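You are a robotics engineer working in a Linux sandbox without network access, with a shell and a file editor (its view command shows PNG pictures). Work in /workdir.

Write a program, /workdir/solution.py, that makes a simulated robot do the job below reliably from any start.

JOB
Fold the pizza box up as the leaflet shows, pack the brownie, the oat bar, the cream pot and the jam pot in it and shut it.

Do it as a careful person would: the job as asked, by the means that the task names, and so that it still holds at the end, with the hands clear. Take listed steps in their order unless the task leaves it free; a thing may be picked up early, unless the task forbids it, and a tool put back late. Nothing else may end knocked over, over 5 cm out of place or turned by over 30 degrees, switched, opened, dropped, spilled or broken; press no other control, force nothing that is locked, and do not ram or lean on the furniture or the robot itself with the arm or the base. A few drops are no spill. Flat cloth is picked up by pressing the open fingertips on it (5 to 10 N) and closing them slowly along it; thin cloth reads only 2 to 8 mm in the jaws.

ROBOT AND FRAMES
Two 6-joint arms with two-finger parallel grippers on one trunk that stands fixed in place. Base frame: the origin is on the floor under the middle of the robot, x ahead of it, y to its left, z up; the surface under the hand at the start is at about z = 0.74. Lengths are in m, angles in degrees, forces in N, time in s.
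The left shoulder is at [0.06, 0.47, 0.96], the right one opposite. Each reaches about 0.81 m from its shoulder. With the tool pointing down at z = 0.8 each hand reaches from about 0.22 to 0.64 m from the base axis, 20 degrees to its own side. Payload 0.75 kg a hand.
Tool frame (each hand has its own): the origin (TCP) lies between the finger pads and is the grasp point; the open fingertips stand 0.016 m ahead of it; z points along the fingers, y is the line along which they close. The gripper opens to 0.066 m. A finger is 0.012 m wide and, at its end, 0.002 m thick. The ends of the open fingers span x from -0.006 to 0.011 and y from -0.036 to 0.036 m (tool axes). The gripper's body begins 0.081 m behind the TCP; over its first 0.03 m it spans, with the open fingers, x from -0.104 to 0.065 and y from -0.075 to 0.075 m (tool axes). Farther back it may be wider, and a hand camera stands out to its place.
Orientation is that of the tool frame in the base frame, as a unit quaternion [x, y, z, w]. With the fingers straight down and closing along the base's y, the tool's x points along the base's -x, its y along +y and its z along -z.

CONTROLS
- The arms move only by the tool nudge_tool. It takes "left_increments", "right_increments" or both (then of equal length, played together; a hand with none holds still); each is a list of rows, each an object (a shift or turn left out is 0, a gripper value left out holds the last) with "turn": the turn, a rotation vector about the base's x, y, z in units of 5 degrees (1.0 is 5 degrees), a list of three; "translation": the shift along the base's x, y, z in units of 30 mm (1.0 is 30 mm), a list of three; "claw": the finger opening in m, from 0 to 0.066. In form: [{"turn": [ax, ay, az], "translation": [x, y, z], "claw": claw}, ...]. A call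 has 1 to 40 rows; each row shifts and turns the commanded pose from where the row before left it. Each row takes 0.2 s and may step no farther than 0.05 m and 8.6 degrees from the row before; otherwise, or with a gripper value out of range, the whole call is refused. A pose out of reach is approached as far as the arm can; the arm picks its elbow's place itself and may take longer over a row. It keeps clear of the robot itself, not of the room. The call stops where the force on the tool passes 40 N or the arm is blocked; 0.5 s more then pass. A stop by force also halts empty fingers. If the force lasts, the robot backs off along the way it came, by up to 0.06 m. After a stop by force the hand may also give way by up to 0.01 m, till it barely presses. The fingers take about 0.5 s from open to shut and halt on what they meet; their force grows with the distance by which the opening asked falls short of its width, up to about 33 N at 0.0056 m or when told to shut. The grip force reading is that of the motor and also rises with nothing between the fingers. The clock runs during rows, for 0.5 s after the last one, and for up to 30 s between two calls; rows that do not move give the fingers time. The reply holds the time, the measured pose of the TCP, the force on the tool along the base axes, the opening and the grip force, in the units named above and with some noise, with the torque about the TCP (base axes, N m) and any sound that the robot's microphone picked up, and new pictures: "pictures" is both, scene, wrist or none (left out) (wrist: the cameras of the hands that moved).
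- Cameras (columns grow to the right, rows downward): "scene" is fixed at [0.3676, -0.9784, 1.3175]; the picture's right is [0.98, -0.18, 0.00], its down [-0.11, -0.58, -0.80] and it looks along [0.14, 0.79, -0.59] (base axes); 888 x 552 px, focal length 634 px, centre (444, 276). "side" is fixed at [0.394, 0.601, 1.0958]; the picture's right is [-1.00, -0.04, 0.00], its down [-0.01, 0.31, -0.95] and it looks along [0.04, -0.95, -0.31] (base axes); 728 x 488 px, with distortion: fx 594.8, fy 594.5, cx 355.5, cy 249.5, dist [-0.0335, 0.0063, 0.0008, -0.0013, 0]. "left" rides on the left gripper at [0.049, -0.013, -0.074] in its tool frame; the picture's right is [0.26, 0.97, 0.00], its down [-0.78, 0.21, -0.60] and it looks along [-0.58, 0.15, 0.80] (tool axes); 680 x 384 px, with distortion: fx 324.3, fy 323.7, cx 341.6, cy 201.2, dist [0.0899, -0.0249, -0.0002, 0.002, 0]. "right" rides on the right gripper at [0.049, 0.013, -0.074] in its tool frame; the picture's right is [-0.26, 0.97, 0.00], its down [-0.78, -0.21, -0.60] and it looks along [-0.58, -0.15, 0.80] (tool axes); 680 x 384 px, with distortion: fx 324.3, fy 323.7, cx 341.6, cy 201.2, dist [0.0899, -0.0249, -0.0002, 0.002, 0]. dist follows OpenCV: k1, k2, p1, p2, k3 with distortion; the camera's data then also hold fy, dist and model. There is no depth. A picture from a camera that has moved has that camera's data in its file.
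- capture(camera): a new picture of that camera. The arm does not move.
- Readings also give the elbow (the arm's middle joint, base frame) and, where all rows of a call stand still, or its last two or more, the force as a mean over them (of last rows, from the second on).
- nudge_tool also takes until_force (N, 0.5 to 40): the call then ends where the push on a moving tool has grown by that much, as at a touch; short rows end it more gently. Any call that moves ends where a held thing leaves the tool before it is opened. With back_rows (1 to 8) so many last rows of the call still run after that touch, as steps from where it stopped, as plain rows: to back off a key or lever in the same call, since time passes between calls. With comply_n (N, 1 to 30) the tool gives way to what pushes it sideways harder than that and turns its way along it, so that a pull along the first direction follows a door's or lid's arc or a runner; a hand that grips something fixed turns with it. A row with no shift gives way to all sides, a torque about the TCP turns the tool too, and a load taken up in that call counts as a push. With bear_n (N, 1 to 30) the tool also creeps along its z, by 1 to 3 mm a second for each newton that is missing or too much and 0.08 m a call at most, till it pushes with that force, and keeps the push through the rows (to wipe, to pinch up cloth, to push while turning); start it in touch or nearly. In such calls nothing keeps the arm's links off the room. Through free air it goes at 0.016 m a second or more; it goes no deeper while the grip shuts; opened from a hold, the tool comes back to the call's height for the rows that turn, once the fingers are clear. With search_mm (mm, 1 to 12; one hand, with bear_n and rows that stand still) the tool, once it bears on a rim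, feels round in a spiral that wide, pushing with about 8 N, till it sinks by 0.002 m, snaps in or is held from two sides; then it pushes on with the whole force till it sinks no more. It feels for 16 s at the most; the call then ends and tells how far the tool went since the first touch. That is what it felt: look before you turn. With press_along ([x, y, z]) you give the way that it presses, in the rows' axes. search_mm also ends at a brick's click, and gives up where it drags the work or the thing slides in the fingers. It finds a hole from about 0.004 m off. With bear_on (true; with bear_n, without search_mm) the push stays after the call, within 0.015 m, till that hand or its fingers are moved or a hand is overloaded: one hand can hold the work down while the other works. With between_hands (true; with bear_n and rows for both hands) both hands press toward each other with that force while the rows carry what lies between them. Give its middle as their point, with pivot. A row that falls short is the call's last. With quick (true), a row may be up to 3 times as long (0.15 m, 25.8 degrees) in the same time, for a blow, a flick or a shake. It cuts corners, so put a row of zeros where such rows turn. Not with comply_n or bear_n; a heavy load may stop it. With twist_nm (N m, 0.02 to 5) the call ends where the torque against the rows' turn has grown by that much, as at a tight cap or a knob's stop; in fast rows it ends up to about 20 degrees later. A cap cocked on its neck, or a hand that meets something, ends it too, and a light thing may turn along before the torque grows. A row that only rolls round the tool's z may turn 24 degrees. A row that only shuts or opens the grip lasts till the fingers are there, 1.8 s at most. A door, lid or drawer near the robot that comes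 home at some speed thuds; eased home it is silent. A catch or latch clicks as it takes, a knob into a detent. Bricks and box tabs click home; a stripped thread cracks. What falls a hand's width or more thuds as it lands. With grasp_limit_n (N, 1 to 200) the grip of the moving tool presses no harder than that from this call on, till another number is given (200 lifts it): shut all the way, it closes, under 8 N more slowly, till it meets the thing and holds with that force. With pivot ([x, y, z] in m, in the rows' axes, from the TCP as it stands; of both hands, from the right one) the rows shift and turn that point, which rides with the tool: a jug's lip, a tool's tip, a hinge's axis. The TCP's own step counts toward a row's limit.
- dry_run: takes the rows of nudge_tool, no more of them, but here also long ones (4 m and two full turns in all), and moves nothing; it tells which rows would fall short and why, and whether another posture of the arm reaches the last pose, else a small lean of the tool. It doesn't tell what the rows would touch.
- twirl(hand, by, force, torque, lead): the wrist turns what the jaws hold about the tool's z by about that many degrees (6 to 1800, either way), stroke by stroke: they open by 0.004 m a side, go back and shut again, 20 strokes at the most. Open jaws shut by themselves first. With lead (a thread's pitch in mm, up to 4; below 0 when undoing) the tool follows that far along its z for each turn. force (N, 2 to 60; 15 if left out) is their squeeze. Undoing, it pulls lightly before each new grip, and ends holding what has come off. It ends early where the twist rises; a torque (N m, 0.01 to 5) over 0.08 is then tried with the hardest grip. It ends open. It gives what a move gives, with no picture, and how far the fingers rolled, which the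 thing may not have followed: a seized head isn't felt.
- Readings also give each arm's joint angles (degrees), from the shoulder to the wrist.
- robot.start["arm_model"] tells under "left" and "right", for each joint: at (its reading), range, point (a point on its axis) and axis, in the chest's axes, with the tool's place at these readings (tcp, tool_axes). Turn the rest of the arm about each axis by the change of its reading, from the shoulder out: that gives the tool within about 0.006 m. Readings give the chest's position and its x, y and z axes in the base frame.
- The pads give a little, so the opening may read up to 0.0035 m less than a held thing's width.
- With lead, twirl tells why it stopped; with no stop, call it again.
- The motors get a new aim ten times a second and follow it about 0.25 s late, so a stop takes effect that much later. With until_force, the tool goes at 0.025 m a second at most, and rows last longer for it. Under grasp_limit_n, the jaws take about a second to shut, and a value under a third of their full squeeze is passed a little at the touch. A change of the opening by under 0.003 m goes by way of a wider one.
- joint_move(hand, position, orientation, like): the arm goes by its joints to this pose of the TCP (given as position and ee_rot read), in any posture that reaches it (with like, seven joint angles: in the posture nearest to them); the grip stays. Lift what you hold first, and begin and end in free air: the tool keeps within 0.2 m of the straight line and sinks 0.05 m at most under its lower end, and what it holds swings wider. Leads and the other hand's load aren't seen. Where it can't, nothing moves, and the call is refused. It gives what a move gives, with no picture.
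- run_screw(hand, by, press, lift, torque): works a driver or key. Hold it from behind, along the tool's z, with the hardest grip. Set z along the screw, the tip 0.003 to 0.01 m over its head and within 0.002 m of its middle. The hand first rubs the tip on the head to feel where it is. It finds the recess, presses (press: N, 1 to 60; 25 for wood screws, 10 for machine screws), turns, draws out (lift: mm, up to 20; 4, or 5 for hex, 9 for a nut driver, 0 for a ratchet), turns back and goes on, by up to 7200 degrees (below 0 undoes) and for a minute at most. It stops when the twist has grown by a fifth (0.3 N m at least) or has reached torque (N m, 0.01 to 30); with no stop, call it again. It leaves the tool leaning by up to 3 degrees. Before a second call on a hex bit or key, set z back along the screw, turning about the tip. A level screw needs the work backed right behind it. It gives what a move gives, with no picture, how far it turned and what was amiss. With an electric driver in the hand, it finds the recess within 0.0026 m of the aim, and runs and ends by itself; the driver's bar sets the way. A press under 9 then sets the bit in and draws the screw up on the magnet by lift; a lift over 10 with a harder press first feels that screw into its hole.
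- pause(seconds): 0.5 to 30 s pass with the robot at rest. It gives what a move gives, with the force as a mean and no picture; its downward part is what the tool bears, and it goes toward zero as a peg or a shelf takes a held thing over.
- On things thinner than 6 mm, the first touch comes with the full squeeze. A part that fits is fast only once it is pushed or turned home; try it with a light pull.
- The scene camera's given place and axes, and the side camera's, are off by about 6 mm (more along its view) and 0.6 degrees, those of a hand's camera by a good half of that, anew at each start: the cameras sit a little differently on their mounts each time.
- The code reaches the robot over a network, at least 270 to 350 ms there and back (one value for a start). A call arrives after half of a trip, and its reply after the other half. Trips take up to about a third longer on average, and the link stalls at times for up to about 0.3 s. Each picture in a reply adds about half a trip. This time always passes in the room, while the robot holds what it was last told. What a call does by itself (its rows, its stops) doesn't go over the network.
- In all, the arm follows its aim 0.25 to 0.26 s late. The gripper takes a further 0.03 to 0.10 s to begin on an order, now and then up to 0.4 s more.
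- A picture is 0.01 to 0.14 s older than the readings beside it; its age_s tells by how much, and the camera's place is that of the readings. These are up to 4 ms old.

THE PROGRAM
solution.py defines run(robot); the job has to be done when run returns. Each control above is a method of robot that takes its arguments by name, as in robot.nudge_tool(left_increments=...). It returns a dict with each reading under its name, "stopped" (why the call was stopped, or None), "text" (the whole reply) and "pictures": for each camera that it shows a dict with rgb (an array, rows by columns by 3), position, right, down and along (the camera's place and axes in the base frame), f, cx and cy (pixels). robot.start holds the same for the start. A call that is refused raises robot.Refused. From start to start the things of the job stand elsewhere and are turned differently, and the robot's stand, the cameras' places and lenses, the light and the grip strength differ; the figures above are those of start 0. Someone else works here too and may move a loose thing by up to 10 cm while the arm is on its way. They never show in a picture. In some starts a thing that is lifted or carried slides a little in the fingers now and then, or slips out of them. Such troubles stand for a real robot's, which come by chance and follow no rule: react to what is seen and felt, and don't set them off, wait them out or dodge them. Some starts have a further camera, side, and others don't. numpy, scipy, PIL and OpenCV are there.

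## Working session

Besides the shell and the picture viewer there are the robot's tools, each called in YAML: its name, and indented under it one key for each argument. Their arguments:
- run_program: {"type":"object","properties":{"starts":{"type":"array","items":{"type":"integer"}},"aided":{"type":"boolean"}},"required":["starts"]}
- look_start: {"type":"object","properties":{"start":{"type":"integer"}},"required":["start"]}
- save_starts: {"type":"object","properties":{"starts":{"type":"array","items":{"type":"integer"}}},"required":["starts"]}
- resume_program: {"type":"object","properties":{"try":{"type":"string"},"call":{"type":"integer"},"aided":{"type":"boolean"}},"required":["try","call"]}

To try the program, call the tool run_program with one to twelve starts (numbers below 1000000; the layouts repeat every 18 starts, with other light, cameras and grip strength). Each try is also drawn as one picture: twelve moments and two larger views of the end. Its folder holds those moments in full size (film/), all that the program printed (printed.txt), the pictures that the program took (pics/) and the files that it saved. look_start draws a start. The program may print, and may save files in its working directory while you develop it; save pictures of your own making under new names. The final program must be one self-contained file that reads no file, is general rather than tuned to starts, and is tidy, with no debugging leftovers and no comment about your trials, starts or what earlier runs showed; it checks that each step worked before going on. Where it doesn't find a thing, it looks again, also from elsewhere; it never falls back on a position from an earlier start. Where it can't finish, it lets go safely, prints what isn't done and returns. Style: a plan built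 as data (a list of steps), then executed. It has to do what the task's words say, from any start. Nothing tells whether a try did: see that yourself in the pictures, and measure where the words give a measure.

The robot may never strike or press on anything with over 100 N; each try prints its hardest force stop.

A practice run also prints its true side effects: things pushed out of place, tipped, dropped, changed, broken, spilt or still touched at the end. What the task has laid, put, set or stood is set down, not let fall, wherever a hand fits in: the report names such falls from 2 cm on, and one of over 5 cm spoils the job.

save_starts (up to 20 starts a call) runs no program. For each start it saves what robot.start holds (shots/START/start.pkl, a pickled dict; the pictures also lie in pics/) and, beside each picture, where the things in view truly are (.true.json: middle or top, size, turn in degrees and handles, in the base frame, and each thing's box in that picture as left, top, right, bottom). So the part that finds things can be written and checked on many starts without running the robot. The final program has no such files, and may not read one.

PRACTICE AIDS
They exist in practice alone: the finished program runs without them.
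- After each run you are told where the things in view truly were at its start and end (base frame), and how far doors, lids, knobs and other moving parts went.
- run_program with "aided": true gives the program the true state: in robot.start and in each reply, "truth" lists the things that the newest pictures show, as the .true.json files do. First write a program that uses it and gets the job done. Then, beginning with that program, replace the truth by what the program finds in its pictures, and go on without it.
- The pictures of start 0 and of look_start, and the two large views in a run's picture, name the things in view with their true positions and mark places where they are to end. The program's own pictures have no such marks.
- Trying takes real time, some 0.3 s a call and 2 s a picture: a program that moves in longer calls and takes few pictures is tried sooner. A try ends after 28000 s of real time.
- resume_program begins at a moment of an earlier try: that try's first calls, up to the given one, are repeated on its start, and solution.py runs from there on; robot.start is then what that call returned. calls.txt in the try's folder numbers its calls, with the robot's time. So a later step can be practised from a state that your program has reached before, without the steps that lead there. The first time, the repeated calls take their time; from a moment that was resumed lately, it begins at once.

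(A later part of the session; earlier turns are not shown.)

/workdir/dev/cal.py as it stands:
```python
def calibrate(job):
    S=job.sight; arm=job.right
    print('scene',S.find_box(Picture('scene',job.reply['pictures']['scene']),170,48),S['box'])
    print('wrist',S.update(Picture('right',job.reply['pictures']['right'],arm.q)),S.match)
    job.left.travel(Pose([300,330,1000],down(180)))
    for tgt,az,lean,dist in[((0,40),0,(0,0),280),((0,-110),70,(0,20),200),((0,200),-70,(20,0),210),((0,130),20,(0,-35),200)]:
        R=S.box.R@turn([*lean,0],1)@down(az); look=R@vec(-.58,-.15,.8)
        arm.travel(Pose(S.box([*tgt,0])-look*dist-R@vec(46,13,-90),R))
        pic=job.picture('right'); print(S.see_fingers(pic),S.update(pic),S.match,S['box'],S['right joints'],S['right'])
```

View /workdir/dev/a.png

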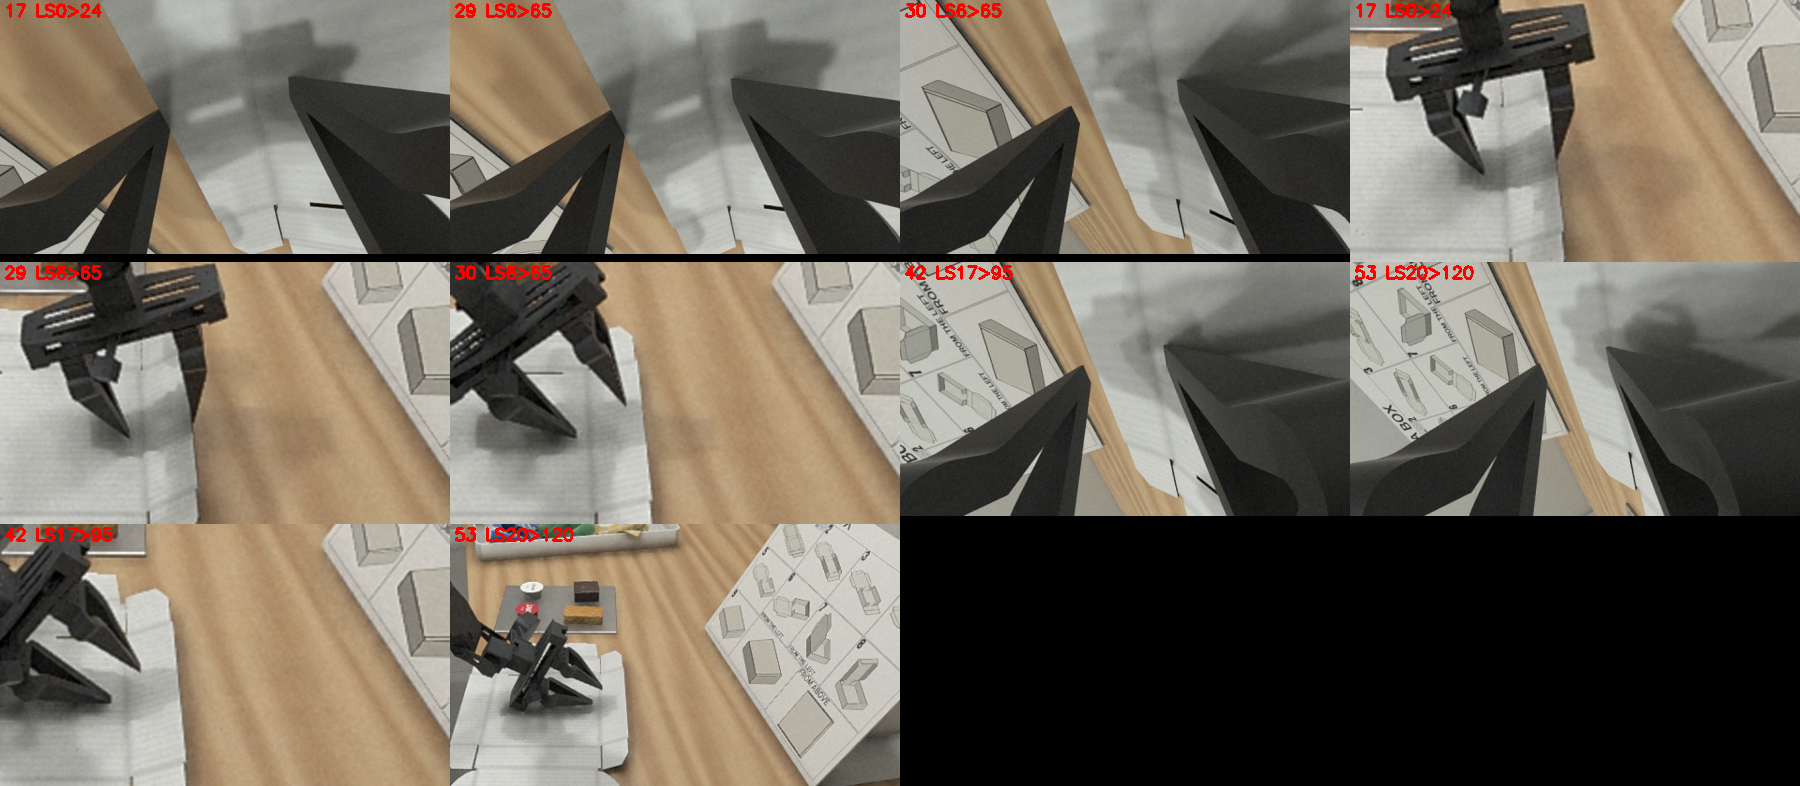

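```bash
cd /workdir/dev; ls -la . src; wc -l src/*.py cal.py e.py; cat src/m0_geom.py src/m1_card.py
```

```text
.:
total 14328
drwxr-xr-x 3 agent agent    4096 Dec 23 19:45 .
drwxr-xr-x 8 agent agent    4096 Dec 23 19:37 ..
-rw-r--r-- 1 agent agent 1732213 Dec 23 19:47 a.png
-rw-r--r-- 1 agent agent 2856729 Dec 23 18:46 all0.png
-rw-r--r-- 1 agent agent 2798315 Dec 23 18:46 all1.png
-rw-r--r-- 1 agent agent    1193 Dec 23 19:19 an14.py
-rw-r--r-- 1 agent agent    1191 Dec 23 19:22 an14b.py
-rw-r--r-- 1 agent agent     694 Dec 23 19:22 an14c.py
-rw-r--r-- 1 agent agent     693 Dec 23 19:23 an14d.py
-rw-r--r-- 1 agent agent    2502 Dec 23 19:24 an14e.py
-rw-r--r-- 1 agent agent  507433 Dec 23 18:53 b.png
-rw-r--r-- 1 agent agent     677 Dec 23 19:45 cal.py
-rw-r--r-- 1 agent agent    2202 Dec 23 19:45 e.py
-rw-r--r-- 1 agent agent    1087 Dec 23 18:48 e1.py
-rw-r--r-- 1 agent agent  395318 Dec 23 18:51 f00.png
-rw-r--r-- 1 agent agent  383909 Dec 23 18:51 f04.png
-rw-r--r-- 1 agent agent  392664 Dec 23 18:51 f05.png
-rw-r--r-- 1 agent agent  381739 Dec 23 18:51 f06.png
-rw-r--r-- 1 agent agent  395858 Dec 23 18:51 f07.png
-rw-r--r-- 1 agent agent  387614 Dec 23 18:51 f08.png
-rw-r--r-- 1 agent agent  377391 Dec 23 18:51 f09.png
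-rw-r--r-- 1 agent agent  405729 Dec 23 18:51 f10.png
-rw-r--r-- 1 agent agent  405888 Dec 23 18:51 f11.png
-rw-r--r-- 1 agent agent  382711 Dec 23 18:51 f12.png
-rw-r--r-- 1 agent agent  405959 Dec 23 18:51 f13.png
-rw-r--r-- 1 agent agent  393146 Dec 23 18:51 f14.png
-rw-r--r-- 1 agent agent  371816 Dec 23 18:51 f15.png
-rw-r--r-- 1 agent agent  366343 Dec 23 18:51 f16.png
-rw-r--r-- 1 agent agent    3877 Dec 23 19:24 fit0.py
-rw-r--r-- 1 agent agent    1141 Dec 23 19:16 kin.py
-rw-r--r-- 1 agent agent    8768 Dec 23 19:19 lag0.npy
-rw-r--r-- 1 agent agent    8768 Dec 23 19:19 lag13.npy
-rw-r--r-- 1 agent agent    8768 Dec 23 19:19 lag7.npy
-rw-r--r-- 1 agent agent    2359 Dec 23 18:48 lib0.py
-rw-r--r-- 1 agent agent    5489 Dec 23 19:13 lib1.py
-rw-r--r-- 1 agent agent  370174 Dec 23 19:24 meas0.pkl
-rw-r--r-- 1 agent agent  365060 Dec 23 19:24 meas13.pkl
-rw-r--r-- 1 agent agent  362254 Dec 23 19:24 meas7.pkl
-rw-r--r-- 1 agent agent     108 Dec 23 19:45 mk.sh
-rw-r--r-- 1 agent agent     760 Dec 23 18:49 mont.py
-rw-r--r-- 1 agent agent    4415 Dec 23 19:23 pnp0.pkl
drwxr-xr-x 2 agent agent    4096 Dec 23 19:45 src
-rw-r--r-- 1 agent agent     343 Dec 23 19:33 t1.py
-rw-r--r-- 1 agent agent    1840 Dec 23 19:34 t2.py
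-rw-r--r-- 1 agent agent     760 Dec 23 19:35 t3.py
-rw-r--r-- 1 agent agent    1479 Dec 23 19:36 t4.py
-rw-r--r-- 1 agent agent     805 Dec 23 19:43 t5.py
-rw-r--r-- 1 agent agent   10862 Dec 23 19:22 tau0.npz
-rw-r--r-- 1 agent agent   10862 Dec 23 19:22 tau13.npz
-rw-r--r-- 1 agent agent   10862 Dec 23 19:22 tau7.npz
-rw-r--r-- 1 agent agent    1268 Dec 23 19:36 tv.py
-rw-r--r-- 1 agent agent     840 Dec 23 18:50 util.py
-rw-r--r-- 1 agent agent    1253 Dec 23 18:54 v.py

src:
total 52
drwxr-xr-x 2 agent agent  4096 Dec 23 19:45 .
drwxr-xr-x 3 agent agent  4096 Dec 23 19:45 ..
-rw-r--r-- 1 agent agent  3266 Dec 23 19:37 dev.py
-rw-r--r-- 1 agent agent  3688 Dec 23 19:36 m0_geom.py
-rw-r--r-- 1 agent agent  5140 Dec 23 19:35 m1_card.py
-rw-r--r-- 1 agent agent 16088 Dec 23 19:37 m2_sight.py
-rw-r--r-- 1 agent agent  6476 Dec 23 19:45 m3_arm.py
-rw-r--r-- 1 agent agent  2138 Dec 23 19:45 m4_fold.py
   50 src/dev.py
  107 src/m0_geom.py
  105 src/m1_card.py
  285 src/m2_sight.py
  135 src/m3_arm.py
   48 src/m4_fold.py
    9 cal.py
   31 e.py
  770 total
"""Fold a pizza box blank, pack four snacks in it and shut it.

Lengths are in mm and angles in degrees. The box frame lies on the table under the middle of
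the box's floor: x toward its right side, y toward its lid, z up.
"""
import cv2
import numpy as np
from scipy.ndimage import map_coordinates
from scipy.spatial.transform import Rotation

X, Y, Z = np.eye(3)
TIP = np.array([3.2, 0, 16])
OPEN = 66.0


class Trouble(Exception):
    """A step could not be finished."""


def vec(*values):
    return np.array(values, float)


def unit(v):
    return v / np.linalg.norm(v, axis=-1, keepdims=True)


def turn(axis, angle):
    return cv2.Rodrigues(np.radians(angle) * np.asarray(axis, float))[0]


def rotvec(R):
    return Rotation.from_matrix(R).as_rotvec(degrees=True)


def wrap(angle):
    return (angle + 180) % 360 - 180


class Pose:
    """A rigid placement; pose @ pose chains two, pose(points) carries points."""

    def __init__(self, p=(0, 0, 0), R=np.eye(3)):
        self.p, self.R = np.array(p, float), R

    def __matmul__(self, other):
        return Pose(self(other.p), self.R @ other.R)

    def __call__(self, points):
        return np.asarray(points, float) @ self.R.T + self.p

    def __add__(self, shift):
        return Pose(self.p + shift, self.R)

    def inv(self):
        return Pose(-self.p @ self.R, self.R.T)

    def toward(self, other, share):
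        return Pose(self.p + share * (other.p - self.p), turn(rotvec(other.R @ self.R.T), share) @ self.R)


def swing(point, axis, angle):
    """The turn about a line."""
    R = turn(axis, angle)
    return Pose(point - R @ point, R)


class Chain:
    """An arm's six joints, from the shoulder to the middle between the fingertips."""
    JOINTS = [0, 1, 3, 4, 5, 6]

    def __init__(self, model, chest):
        self.zero = np.array(model['at'])[self.JOINTS]
        self.range = np.array(model['range'])[self.JOINTS]
        self.points = chest(1000 * np.array(model['point'])[self.JOINTS])
        self.axes = unit(np.array(model['axis'])[self.JOINTS]) @ chest.R.T
        tool = Pose(1000 * np.array(model['tcp']), Rotation.from_matrix(np.array(model['tool_axes']).T).as_matrix())
        self.tool = chest @ tool @ Pose(TIP)

    def forward(self, q):
        """The fingertips' pose and each joint's axis and point."""
        R, p, axes, points = np.eye(3), np.zeros(3), np.empty((6, 3)), np.empty((6, 3))
        for i in range(6):
            axes[i], points[i] = R @ self.axes[i], R @ self.points[i] + p
            R = R @ turn(self.axes[i], q[i] - self.zero[i])
            p = points[i] - R @ self.points[i]
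        return Pose(p, R) @ self.tool, axes, points

    def inverse(self, pose, q):
        """The joint angles near q for a pose, and how far they miss it."""
        for _ in range(40):
            now, axes, points = self.forward(q)
            miss = np.r_[pose.p - now.p, 200 * np.radians(rotvec(pose.R @ now.R.T))]
            if np.linalg.norm(miss) < 0.02:
                break
            J = np.vstack([np.cross(axes, now.p - points).T, 200 * axes.T])
            step = np.degrees(J.T @ np.linalg.solve(J @ J.T + 10 * np.eye(6), miss))
            q = np.clip(q + step * min(1, 20 / np.abs(step).max()), *self.range.T)
        return q, np.linalg.norm(miss)

    def weight(self, q):
        """Roughly the torque that the arm's own weight puts on each joint, in N m."""
        pose, axes, points = self.forward(q)
        masses = [(0.9, pose(vec(15, 0, -136)), 6), (0.7, (points[2] + points[4]) / 2, 3), (1.2, (points[1] + points[2]) / 2, 2)]
        return sum(-0.00981 * kg * np.cross(axes, at - points)[:, 2] * (np.arange(6) < n) for kg, at, n in masses)


CARD = 3.0


class Panel:
    """A convex piece of the blank, as it lies flat, with the crease that joins it to its parent."""

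    def __init__(self, parent, crease, out, outline):
        self.parent, self.out = parent, vec(*out, 0)
        self.crease, self.axis = vec(*crease, CARD / 2), np.cross(self.out, Z)
        self.outline = np.array(outline, float)
        along = np.roll(self.outline, -1, 0) - self.outline
        normals = unit(along[:, ::-1] * [1, -1])
        self.normals = normals * np.sign((self.outline[0] - self.outline.mean(0)) @ normals[0])
        self.planes = np.vstack([Z, -Z, np.c_[self.normals, np.zeros(len(normals))]])
        self.limits = np.r_[CARD, 0, (self.normals * self.outline).sum(1)]

    def covers(self, points):
        return (points[:, :2] @ self.normals.T <= self.limits[2:]).all(1)


def strip(y0, half0, y1, half1, x=0):
    return [(x - half0, y0), (x + half0, y0), (x + half1, y1), (x - half1, y1)]


def blank():
    panels = {
        'floor': Panel(None, (0, 0), (0, 1), strip(-91.5, 86.5, 91.5, 86.5)),
        'front wall': Panel('floor', (0, -91.5), (0, -1), strip(-91.5, 88, -134.6, 88)),
        'wall top': Panel('front wall', (0, -134.6), (0, -1), strip(-134.6, 83.5, -141.6, 83.5)),
        'inner wall': Panel('wall top', (0, -141.6), (0, -1), strip(-141.6, 83.5, -182.3, 81.2)),
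        'back wall': Panel('floor', (0, 91.5), (0, 1), strip(91.5, 87, 135.2, 87)),
        'lid': Panel('back wall', (0, 135.2), (0, 1), strip(135.2, 82.7, 308, 82.7)),
        'lid flap': Panel('lid', (0, 308.6), (0, 1), strip(308, 77.3, 342, 66))}
    for side, s in (('right', 1), ('left', -1)):
        for name, parent, crease, out, outline in [
                ('side', 'floor', (86.5, 0), (1, 0), [(86.5, -88), (129.8, -88), (129.8, 88), (86.5, 88)]),
                ('front ear', side + ' side', (0, -88), (0, -1), [(90, -88), (90, -143.8), (118, -143.8), (128, -123), (128, -88)]),
                ('back ear', side + ' side', (0, 88), (0, 1), [(90, 88), (90, 138.2), (118, 138.2), (128, 118), (128, 88)]),
                ('lid wing', 'lid', (81.5, 0), (1, 0), [(82.7, 139.5), (94.5, 144.4), (106.8, 159), (117.3, 178.6), (117.3, 287), (82.7, 301.2)]),
                ('tab', 'inner wall', (0, -182), (0, -1), strip(-182.3, 16.5, -185.2, 15, 48))]:
            panels[f'{side} {name}'] = Panel(parent, np.multiply(crease, [s, 1]), np.multiply(out, [s, 1]), np.multiply(outline, [s, 1]))
    return panels


PANELS = blank()
NAMES = list(PANELS)
SLOTS = [Panel(None, (0, 0), (0, 1), strip(-86.8, 18, -82.4, 18, x)) for x in (-47.8, 47.8)]


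def folded(angles):
    """Each panel's pose in the box frame."""
    poses = {'floor': Pose()}
    for name, panel in list(PANELS.items())[1:]:
        poses[name] = poses[panel.parent] @ swing(panel.crease, panel.axis, angles[name])
    return poses


def hangs_on(name, ancestor):
    return name is not None and (name == ancestor or hangs_on(PANELS[name].parent, ancestor))


def rim_points(panel, spacing):
    points, normals = [], []
    for a, b, normal in zip(panel.outline, np.roll(panel.outline, -1, 0), panel.normals):
        length = np.linalg.norm(b - a)
        if length > 8:
            for share in np.linspace(2.5 / length, 1 - 2.5 / length, max(2, round(length / spacing))):
                points.append([*(a + share * (b - a)), CARD])
                normals.append([*normal, 0])
    return np.reshape(points, (-1, 3)), np.reshape(normals, (-1, 3))


def cut_edges():
    """Points on the cut edges of both faces, in the flat blank: panel, place, direction, and whether in a slot."""
    parts = []
    for name, panel in [*PANELS.items(), *(('floor', slot) for slot in SLOTS)]:
        points, normals = rim_points(panel, 5)
        slot = panel in SLOTS
        free = slot | ~np.any([other.covers(points + 0.5 * normals) for other in PANELS.values()], 0)
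        for face in (points, points - CARD * Z)[:1 if slot else 2]:
            parts.append((np.full(free.sum(), NAMES.index(name)), face[free], np.cross(Z, normals[free]), np.full(free.sum(), slot)))
    return [np.concatenate(column) for column in zip(*parts)]


EDGE_PANEL, EDGE_POINT, EDGE_ALONG, EDGE_IN_SLOT = cut_edges()
OWNERS = np.array([[hangs_on(name, ancestor) for ancestor in NAMES] for name in NAMES])


def cast(poses, origin, rays):
    """For rays in the box frame: whether they first meet a white face, and how far away."""
    depth, white = np.full(len(rays), np.inf), np.zeros(len(rays), bool)
    for name, panel in PANELS.items():
        start, ways = poses[name].inv()(origin), rays @ poses[name].R
        rate = ways @ panel.planes.T + 1e-12
        reach = (panel.limits - panel.planes @ start) / rate
        entries = np.where(rate < 0, reach, -np.inf)
        enter = entries.max(1)
        hit = (enter > 0) & (enter < np.where(rate > 0, reach, np.inf).min(1)) & (enter < depth)
        face = entries[hit].argmax(1) < 2
        if name == 'floor':
            face &= ~np.any([slot.covers(start + enter[hit, None] * ways[hit]) for slot in SLOTS], 0)
        depth[hit], white[hit] = enter[hit], face
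    return white, depth
```

```bash
cd /workdir/dev; cat src/m2_sight.py
```

```text
class Picture:
    """A camera's picture, with the lens and the place that the robot reports for it."""

    def __init__(self, camera, data, joints=None):
        self.camera, self.rgb, self.joints = camera, np.asarray(data['rgb']), joints
        self.focal = vec(data['f'], data.get('fy', data['f']))
        self.centre = vec(data['cx'], data['cy'])
        self.dist = np.array(data.get('dist', np.zeros(5)), float)
        axes = Rotation.from_matrix(np.array([data['right'], data['down'], data['along']]).T).as_matrix()
        self.reported = Pose(1000 * np.array(data['position']), axes)
        self.size = vec(*self.rgb.shape[1::-1])
        self.blue = cv2.GaussianBlur(self.rgb[:, :, 2].astype(np.float32), (0, 0), 0.7)
        self.bright = np.percentile(self.blue, 97)
        self.clear = np.ones(self.blue.shape, np.uint8)
        self.gaps = None

    def project(self, points):
        """Pixels of points given in the camera's axes."""
        xy = np.clip(points[..., :2] / np.maximum(points[..., 2:], 1), -1.5, 1.5)
        k1, k2, p1, p2, k3 = self.dist
        r = (xy * xy).sum(-1, keepdims=True)
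        skew = 2 * xy * (xy @ [p2, p1])[..., None] + r * [p2, p1]
        return (xy * (1 + r * (k1 + r * (k2 + r * k3))) + skew) * self.focal + self.centre

    def rays(self, pixels):
        xy = (pixels - self.centre) / self.focal
        for _ in range(5):
            rays = np.concatenate([xy, np.ones_like(xy[..., :1])], -1)
            xy = xy + (pixels - self.project(rays * 10)) / self.focal
        return unit(np.concatenate([xy, np.ones_like(xy[..., :1])], -1))

    def shows(self, pixels):
        inside = ((pixels > 5) & (pixels < self.size - 6)).all(-1)
        u, v = np.moveaxis(np.clip(pixels, 0, self.size - 1).astype(int), -1, 0)
        return inside & (self.clear[v, u] > 0)

    def gap(self, pixels, normals, most):
        """How far each pixel is from a white-to-dark edge that faces the way of its normal, as a share of most."""
        if self.gaps is None:
            level = np.log(self.blue + 0.08 * self.bright)
            gx, gy = (cv2.Sobel(level, cv2.CV_32F, *d) / 8 for d in ((1, 0), (0, 1)))
            ridge = cv2.Canny((gx * 2000).astype(np.int16), (gy * 2000).astype(np.int16), 130, 200, L2gradient=True) > 0
            ridge &= (cv2.dilate(self.blue, np.ones((5, 5))) > 0.42 * self.bright) & (self.clear > 0)
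            facing = np.degrees(np.arctan2(-gy, -gx))
            self.gaps = np.array([cv2.distanceTransform(np.uint8(~(ridge & (np.abs(wrap(facing - 22.5 * k)) < 28))), cv2.DIST_L2, 3) for k in range(16)])
        k = np.round(np.degrees(np.arctan2(normals[..., 1], normals[..., 0])) / 22.5).astype(int) % 16
        u, v = np.moveaxis(np.clip(pixels + 0.5, 0, self.size - 1).astype(int), -1, 0)
        return np.where(self.shows(pixels), np.minimum(self.gaps[k, v, u] / most, 1), 0.7)

    def edges(self, pixels, normals, reach):
        """The offset along each normal to a white-to-dark edge; whether there is one; whether the spot is lit."""
        steps = np.arange(-reach - 2, reach + 2.1, 0.5)
        line = pixels[:, None] + steps[None, :, None] * normals[:, None]
        value = map_coordinates(self.blue, [line[..., 1], line[..., 0]], order=1, mode='nearest')
        before, after = value[:, :-8], value[:, 8:]
        slope = value[:, 3:-5] - value[:, 5:-3]
        good = (np.minimum(after, value[:, 6:-2]) < 0.72 * before) & (before > 0.35 * self.bright)
        k = (slope * good * (1 - 0.3 * np.abs(steps[4:-4]) / reach)).argmax(1)
        rows = np.arange(len(k))
        found = good[rows, k] & (k > 0) & (k < slope.shape[1] - 1)
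        k = np.clip(k, 1, slope.shape[1] - 2)
        a, b, c = (slope[rows, k + i] for i in (-1, 0, 1))
        offset = steps[k + 4] + 0.5 * np.clip(0.5 * (a - c) / np.minimum(a - 2 * b + c, -1e-6), -1, 1)
        return offset, found, value.max(1) > 0.35 * self.bright


def finger_edges():
    """Points on the outline of the open fingertips as a hand's camera sees them, in the fingertips' frame."""
    points, dark, along = [], [], []
    for s in (1, -1):
        high, low = vec(4.8, 32.7 * s, 0), vec(-4.8, 32.7 * s, 0)
        for a, b, inward in [(high, low, -Z), (low, low + vec(-4, s, -12), X), (high + vec(0.3, 1.2 * s, 0), high + vec(2.4, 7.5 * s, -12), -X)]:
            for share in np.linspace(0.2, 0.8, 6):
                points.append(a + share * (b - a))
                along.append(unit(b - a))
                dark.append(inward)
    return np.array(points), np.array(along), np.array(dark)


FINGER_POINT, FINGER_ALONG, FINGER_DARK = finger_edges()
FINGER_HULL = np.array([(6.8, 31, 2), (-6.5, 31, 2), (6.8, 36, 2), (18, 35, -62), (-28, 35, -62), (14, 74, -62), (-28, 74, -62)])


class Sight:
    """What the pictures tell, as one Kalman filter: the box's place and fold angles, and the errors of the
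    arms' readings and of the cameras' mounts. Each picture's card edges are matched with a model of the blank."""

    def __init__(self, chains):
        self.chains, self.index, spread = chains, {}, []
        parts = [('box', [150, 150, 2, 30]), ('folds', [0.01] * len(NAMES)), ('scene', [8] * 3 + [0.7] * 3), ('shake', [0.3] * 3 + [0.08] * 3)]
        for hand in chains:
            parts += [(hand, [3, 3, 5, 0.3, 0.3, 0.3]), (hand + ' foot', [4, 4, 4]),
                      (hand + ' joints', [0.8, 1, 1, 2, 2, 3.5]), (hand + ' sag', [0.001, 0.05, 0.05, 0.3, 0.3, 0.001])]
        for name, sigmas in parts:
            self.index[name] = np.arange(len(spread), len(spread) + len(sigmas))
            spread += sigmas
        self.x, self.P = np.zeros(len(spread)), np.diag(np.square(spread))
        self.x[self.index['box']] = 430, -220, 740, 180
        for hand in chains:
            self.x[self.index[hand + ' sag']] = 0, 0.08, 0, -0.25, -0.35, 0

    def __getitem__(self, name):
        return self.x[self.index[name]]

    def fold_index(self, name):
        return self.index['folds'][NAMES.index(name)]

    @property
    def box(self):
        return Pose(self['box'][:3], turn(Z, self['box'][3]))

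    @property
    def angles(self):
        return dict(zip(NAMES, self['folds']))

    def bend(self, hand, q):
        """How far the true joint angles lie from their readings."""
        return self[hand + ' joints'] + self[hand + ' sag'] * self.chains[hand].weight(q)

    def hand(self, hand, q):
        """Where the fingertips truly are at these joint readings."""
        return self.chains[hand].forward(q + self.bend(hand, q))[0] + self[hand + ' foot']

    def doubt(self, shift=0.0, spin=0.0, folds=None):
        """Allow for the box having moved, and for creases having changed by about so much: {panel: (angle, spread)}."""
        i = self.index['box']
        self.P[i, i] += np.square([shift, shift, 0, spin])
        for name, (angle, spread) in (folds or {}).items():
            i = self.fold_index(name)
            self.P[i, :] = self.P[:, i] = 0
            self.x[i], self.P[i, i] = angle, spread ** 2

    def mount(self, picture):
        """A hand camera's pose in the fingertips' frame."""
        given = self.chains[picture.camera].forward(picture.joints)[0].inv() @ picture.reported
        return given @ Pose(self[picture.camera][:3], turn(self[picture.camera][3:], 1))

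    def eye(self, picture):
        if picture.joints is None:
            pose = picture.reported @ Pose(self['scene'][:3], turn(self['scene'][3:], 1))
        else:
            pose = self.hand(picture.camera, picture.joints) @ self.mount(picture)
        return pose @ Pose(self['shake'][:3], turn(self['shake'][3:], 1))

    def mask_fingers(self, picture):
        if picture.joints is not None:
            for s in (1, -1):
                pixels = picture.project(self.mount(picture).inv()(FINGER_HULL * [1, s, 1]))
                cv2.fillConvexPoly(picture.clear, cv2.convexHull(pixels.astype(np.int32)), 0)

    def outline(self, picture, among=None):
        """The model's white-to-dark edges in a picture: their numbers, places in the box frame, pixels and normals."""
        poses, eye = folded(self.angles), self.box.inv() @ self.eye(picture)
        n = np.arange(len(EDGE_PANEL)) if among is None else np.flatnonzero(among[EDGE_PANEL])
        R, p = (np.array([getattr(poses[name], part) for name in NAMES])[EDGE_PANEL[n]] for part in 'Rp')
        points = np.einsum('nij,nj->ni', R, EDGE_POINT[n]) + p
        local = eye.inv()(points)
        pixels = picture.project(local)
        run = picture.project(eye.inv()(points + np.einsum('nij,nj->ni', R, EDGE_ALONG[n]))) - pixels
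        keep = picture.shows(pixels) & (local[:, 2] > 20) & (np.linalg.norm(run, axis=1) > 0.25 * picture.focal[0] / local[:, 2])
        n, points, pixels, normals = n[keep], points[keep], pixels[keep], unit(run[keep])[:, ::-1] * [1, -1]
        probes = pixels[:, None] + vec(-1.7, -0.5, 0.5, 1.7)[:, None] * normals[:, None]
        white, depth = (a.reshape(-1, 4) for a in cast(poses, eye.p, picture.rays(probes.reshape(-1, 2)) @ eye.R.T))
        own = np.abs(depth[:, 1:3].min(1) - np.linalg.norm(points - eye.p, axis=1)) < 5
        keep = own & (white[:, 0] == white[:, 1]) & (white[:, 1] != white[:, 2]) & (white[:, 2] == white[:, 3])
        return n[keep], points[keep], pixels[keep], (normals * np.where(white[:, :1], 1, -1))[keep]

    def slopes(self, picture, n, points):
        """How the pixels of these model points move with each entry of the state."""
        box, eye, poses = self.box, self.eye(picture), folded(self.angles)
        world, degree = box(points), np.radians(1)
        moves = np.zeros((len(points), len(self.x), 3))
        i = self.index['box']
        moves[:, i[:3]] = np.eye(3)
        moves[:, i[3]] = degree * np.cross(Z, world - box.p)
        for k, name in enumerate(NAMES[1:], 1):
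            hinge = box @ poses[name]
            moves[:, self.fold_index(name)] = degree * OWNERS[EDGE_PANEL[n], k, None] * np.cross(hinge.R @ PANELS[name].axis, world - hinge(PANELS[name].crease))
        if picture.joints is not None:
            hand = picture.camera
            _, axes, joints = self.chains[hand].forward(picture.joints + self.bend(hand, picture.joints))
            moves[:, self.index[hand + ' foot']] = -np.eye(3)
            moves[:, self.index[hand + ' joints']] = -degree * np.cross(axes, world[:, None] - joints)
            moves[:, self.index[hand + ' sag']] = moves[:, self.index[hand + ' joints']] * self.chains[hand].weight(picture.joints)[:, None]
        return self.lens_slopes(picture, eye.inv()(world), moves @ eye.R, (picture.camera, 'shake'))

    def lens_slopes(self, picture, local, moves, mounts):
        for name in mounts:
            moves[:, self.index[name][:3]] = -np.eye(3)
            moves[:, self.index[name][3:]] = -np.radians(1) * np.cross(np.eye(3), local[:, None])
        lens = np.stack([picture.project(local + 0.5 * d) - picture.project(local - 0.5 * d) for d in np.eye(3)], 1)
        return moves @ lens

    def correct(self, prior, slopes, offsets, weights):
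        """One step of the iterated update; returns the covariance that goes with it."""
        info = np.linalg.inv(self.P) + slopes.T @ (weights[:, None] * slopes)
        self.x = prior + np.linalg.solve(info, slopes.T @ (weights * (offsets + slopes @ (self.x - prior))))
        return np.linalg.inv(info)

    def see_fingers(self, picture):
        """Place a hand's camera on its hand by where it shows the open fingertips."""
        prior = self.x.copy()
        for reach in (20, 12, 6, 3, 2):
            back = self.mount(picture).inv()
            pixels = picture.project(back(FINGER_POINT))
            normals = unit(picture.project(back(FINGER_POINT + FINGER_ALONG)) - pixels)[:, ::-1] * [1, -1]
            normals *= np.sign(((picture.project(back(FINGER_POINT + FINGER_DARK)) - pixels) * normals).sum(1))[:, None]
            offsets, found, _ = picture.edges(pixels, normals, reach)
            slopes = self.lens_slopes(picture, back(FINGER_POINT), np.zeros((len(pixels), len(self.x), 3)), (picture.camera,))
            after = self.correct(prior, np.einsum('ndk,nk->nd', slopes, normals), offsets, 0.3 * found / (1 + (3 * offsets / reach) ** 2))
        if found.mean() < 0.75 or np.median(np.abs(offsets)) > 0.8:
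            self.x = prior
            return False
        self.P = after
        return True

    def search(self, picture, prior):
        """Move the state to where the model's edges lie best on the picture's, within what is in doubt."""
        n, points, pixels, normals = self.outline(picture)
        if len(n) < 12:
            return
        some = np.linspace(0, len(n) - 1, min(len(n), 160)).astype(int)
        pixels, normals, root = pixels[some], normals[some], np.linalg.cholesky(self.P)
        slopes = np.einsum('ndk,de->nke', self.slopes(picture, n[some], points[some]), root)
        _, strength, modes = np.linalg.svd(slopes.reshape(-1, len(root)), full_matrices=False)
        strength /= np.sqrt(len(some))
        modes = modes[strength > 1]
        if not len(modes):
            return
        slopes, random = slopes @ modes.T, np.random.default_rng(len(n))
        here = modes @ np.linalg.solve(root, self.x - prior)
        best = np.zeros((1, len(modes)))
        for spread in np.geomspace(1.3 * strength[0], 1, 7):
            trials = best[random.integers(len(best), size=900)] + random.normal(size=(900, len(modes))) * np.minimum(1, spread / strength[:len(modes)])
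            trials = np.vstack([best, trials])
            cost = picture.gap(pixels + np.einsum('nke,te->tnk', slopes, trials), normals, 3 + 0.6 * spread).mean(1)
            best = trials[np.argsort(cost + 0.004 * ((trials + here) ** 2).sum(1))[:20]]
        self.x = self.x + root @ modes.T @ best[0]

    def update(self, picture, least=0.55):
        """Take in a picture. False, with nothing changed, if the model does not fit it."""
        i = self.index['shake']
        self.P[i, :] = self.P[:, i] = 0
        self.x[i], self.P[i, i] = 0, np.square([0.3] * 3 + [0.08] * 3)
        prior = self.x.copy()
        self.mask_fingers(picture)
        self.search(picture, prior)
        for reach in (8, 5, 3, 2.5, 2.5):
            n, points, pixels, normals = self.outline(picture)
            if len(n) < 12:
                self.x = prior
                return False
            offsets, found, lit = picture.edges(pixels, normals, reach)
            slopes = np.einsum('ndk,nk->nd', self.slopes(picture, n, points), normals)
            after = self.correct(prior, slopes, offsets, 0.2 * found / (1 + (3 * offsets / reach) ** 2))
        near = found & (np.abs(offsets) < 1.5)
        self.match = near.sum() / max(lit.sum(), 1), near.sum()
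        if self.match[0] < least or near.sum() < 12:
            self.x = prior
            return False
        self.P = after
        return True

    def find_box(self, picture, span, spin):
        """Look for the box, folded as it is, anywhere within span and spin of where it was thought to be."""
        _, points, pixels, normals = self.outline(picture)
        some = np.linspace(0, len(points) - 1, 100).astype(int)
        back, origin, places = self.eye(picture).inv(), self['box'], []
        shifts = np.mgrid[-span:span + 1:10, -span:span + 1:10, 0:1].reshape(3, -1).T + origin[:3]
        for change in np.arange(-spin, spin + 1, 3):
            trial = picture.project(back(shifts[:, None] + points[some] @ turn(Z, origin[3] + change).T))
            cost = picture.gap(trial, normals[some] @ turn(Z, change)[:2, :2], 12).mean(1)
            places.append((cost.min(), *shifts[cost.argmin()], origin[3] + change))
        x, P, i = self.x, self.P, self.index['box'][[0, 1, 3]]
        for _, *place in sorted(places)[:4]:
            self.x, self.P = x.copy(), P.copy()
            self.x[self.index['box']] = place
            self.P[i, :] = self.P[:, i] = 0
            self.P[i, i] = np.square([12, 12, 3])
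            if self.update(picture):
                return True
        self.x, self.P = x, P
        return False
```

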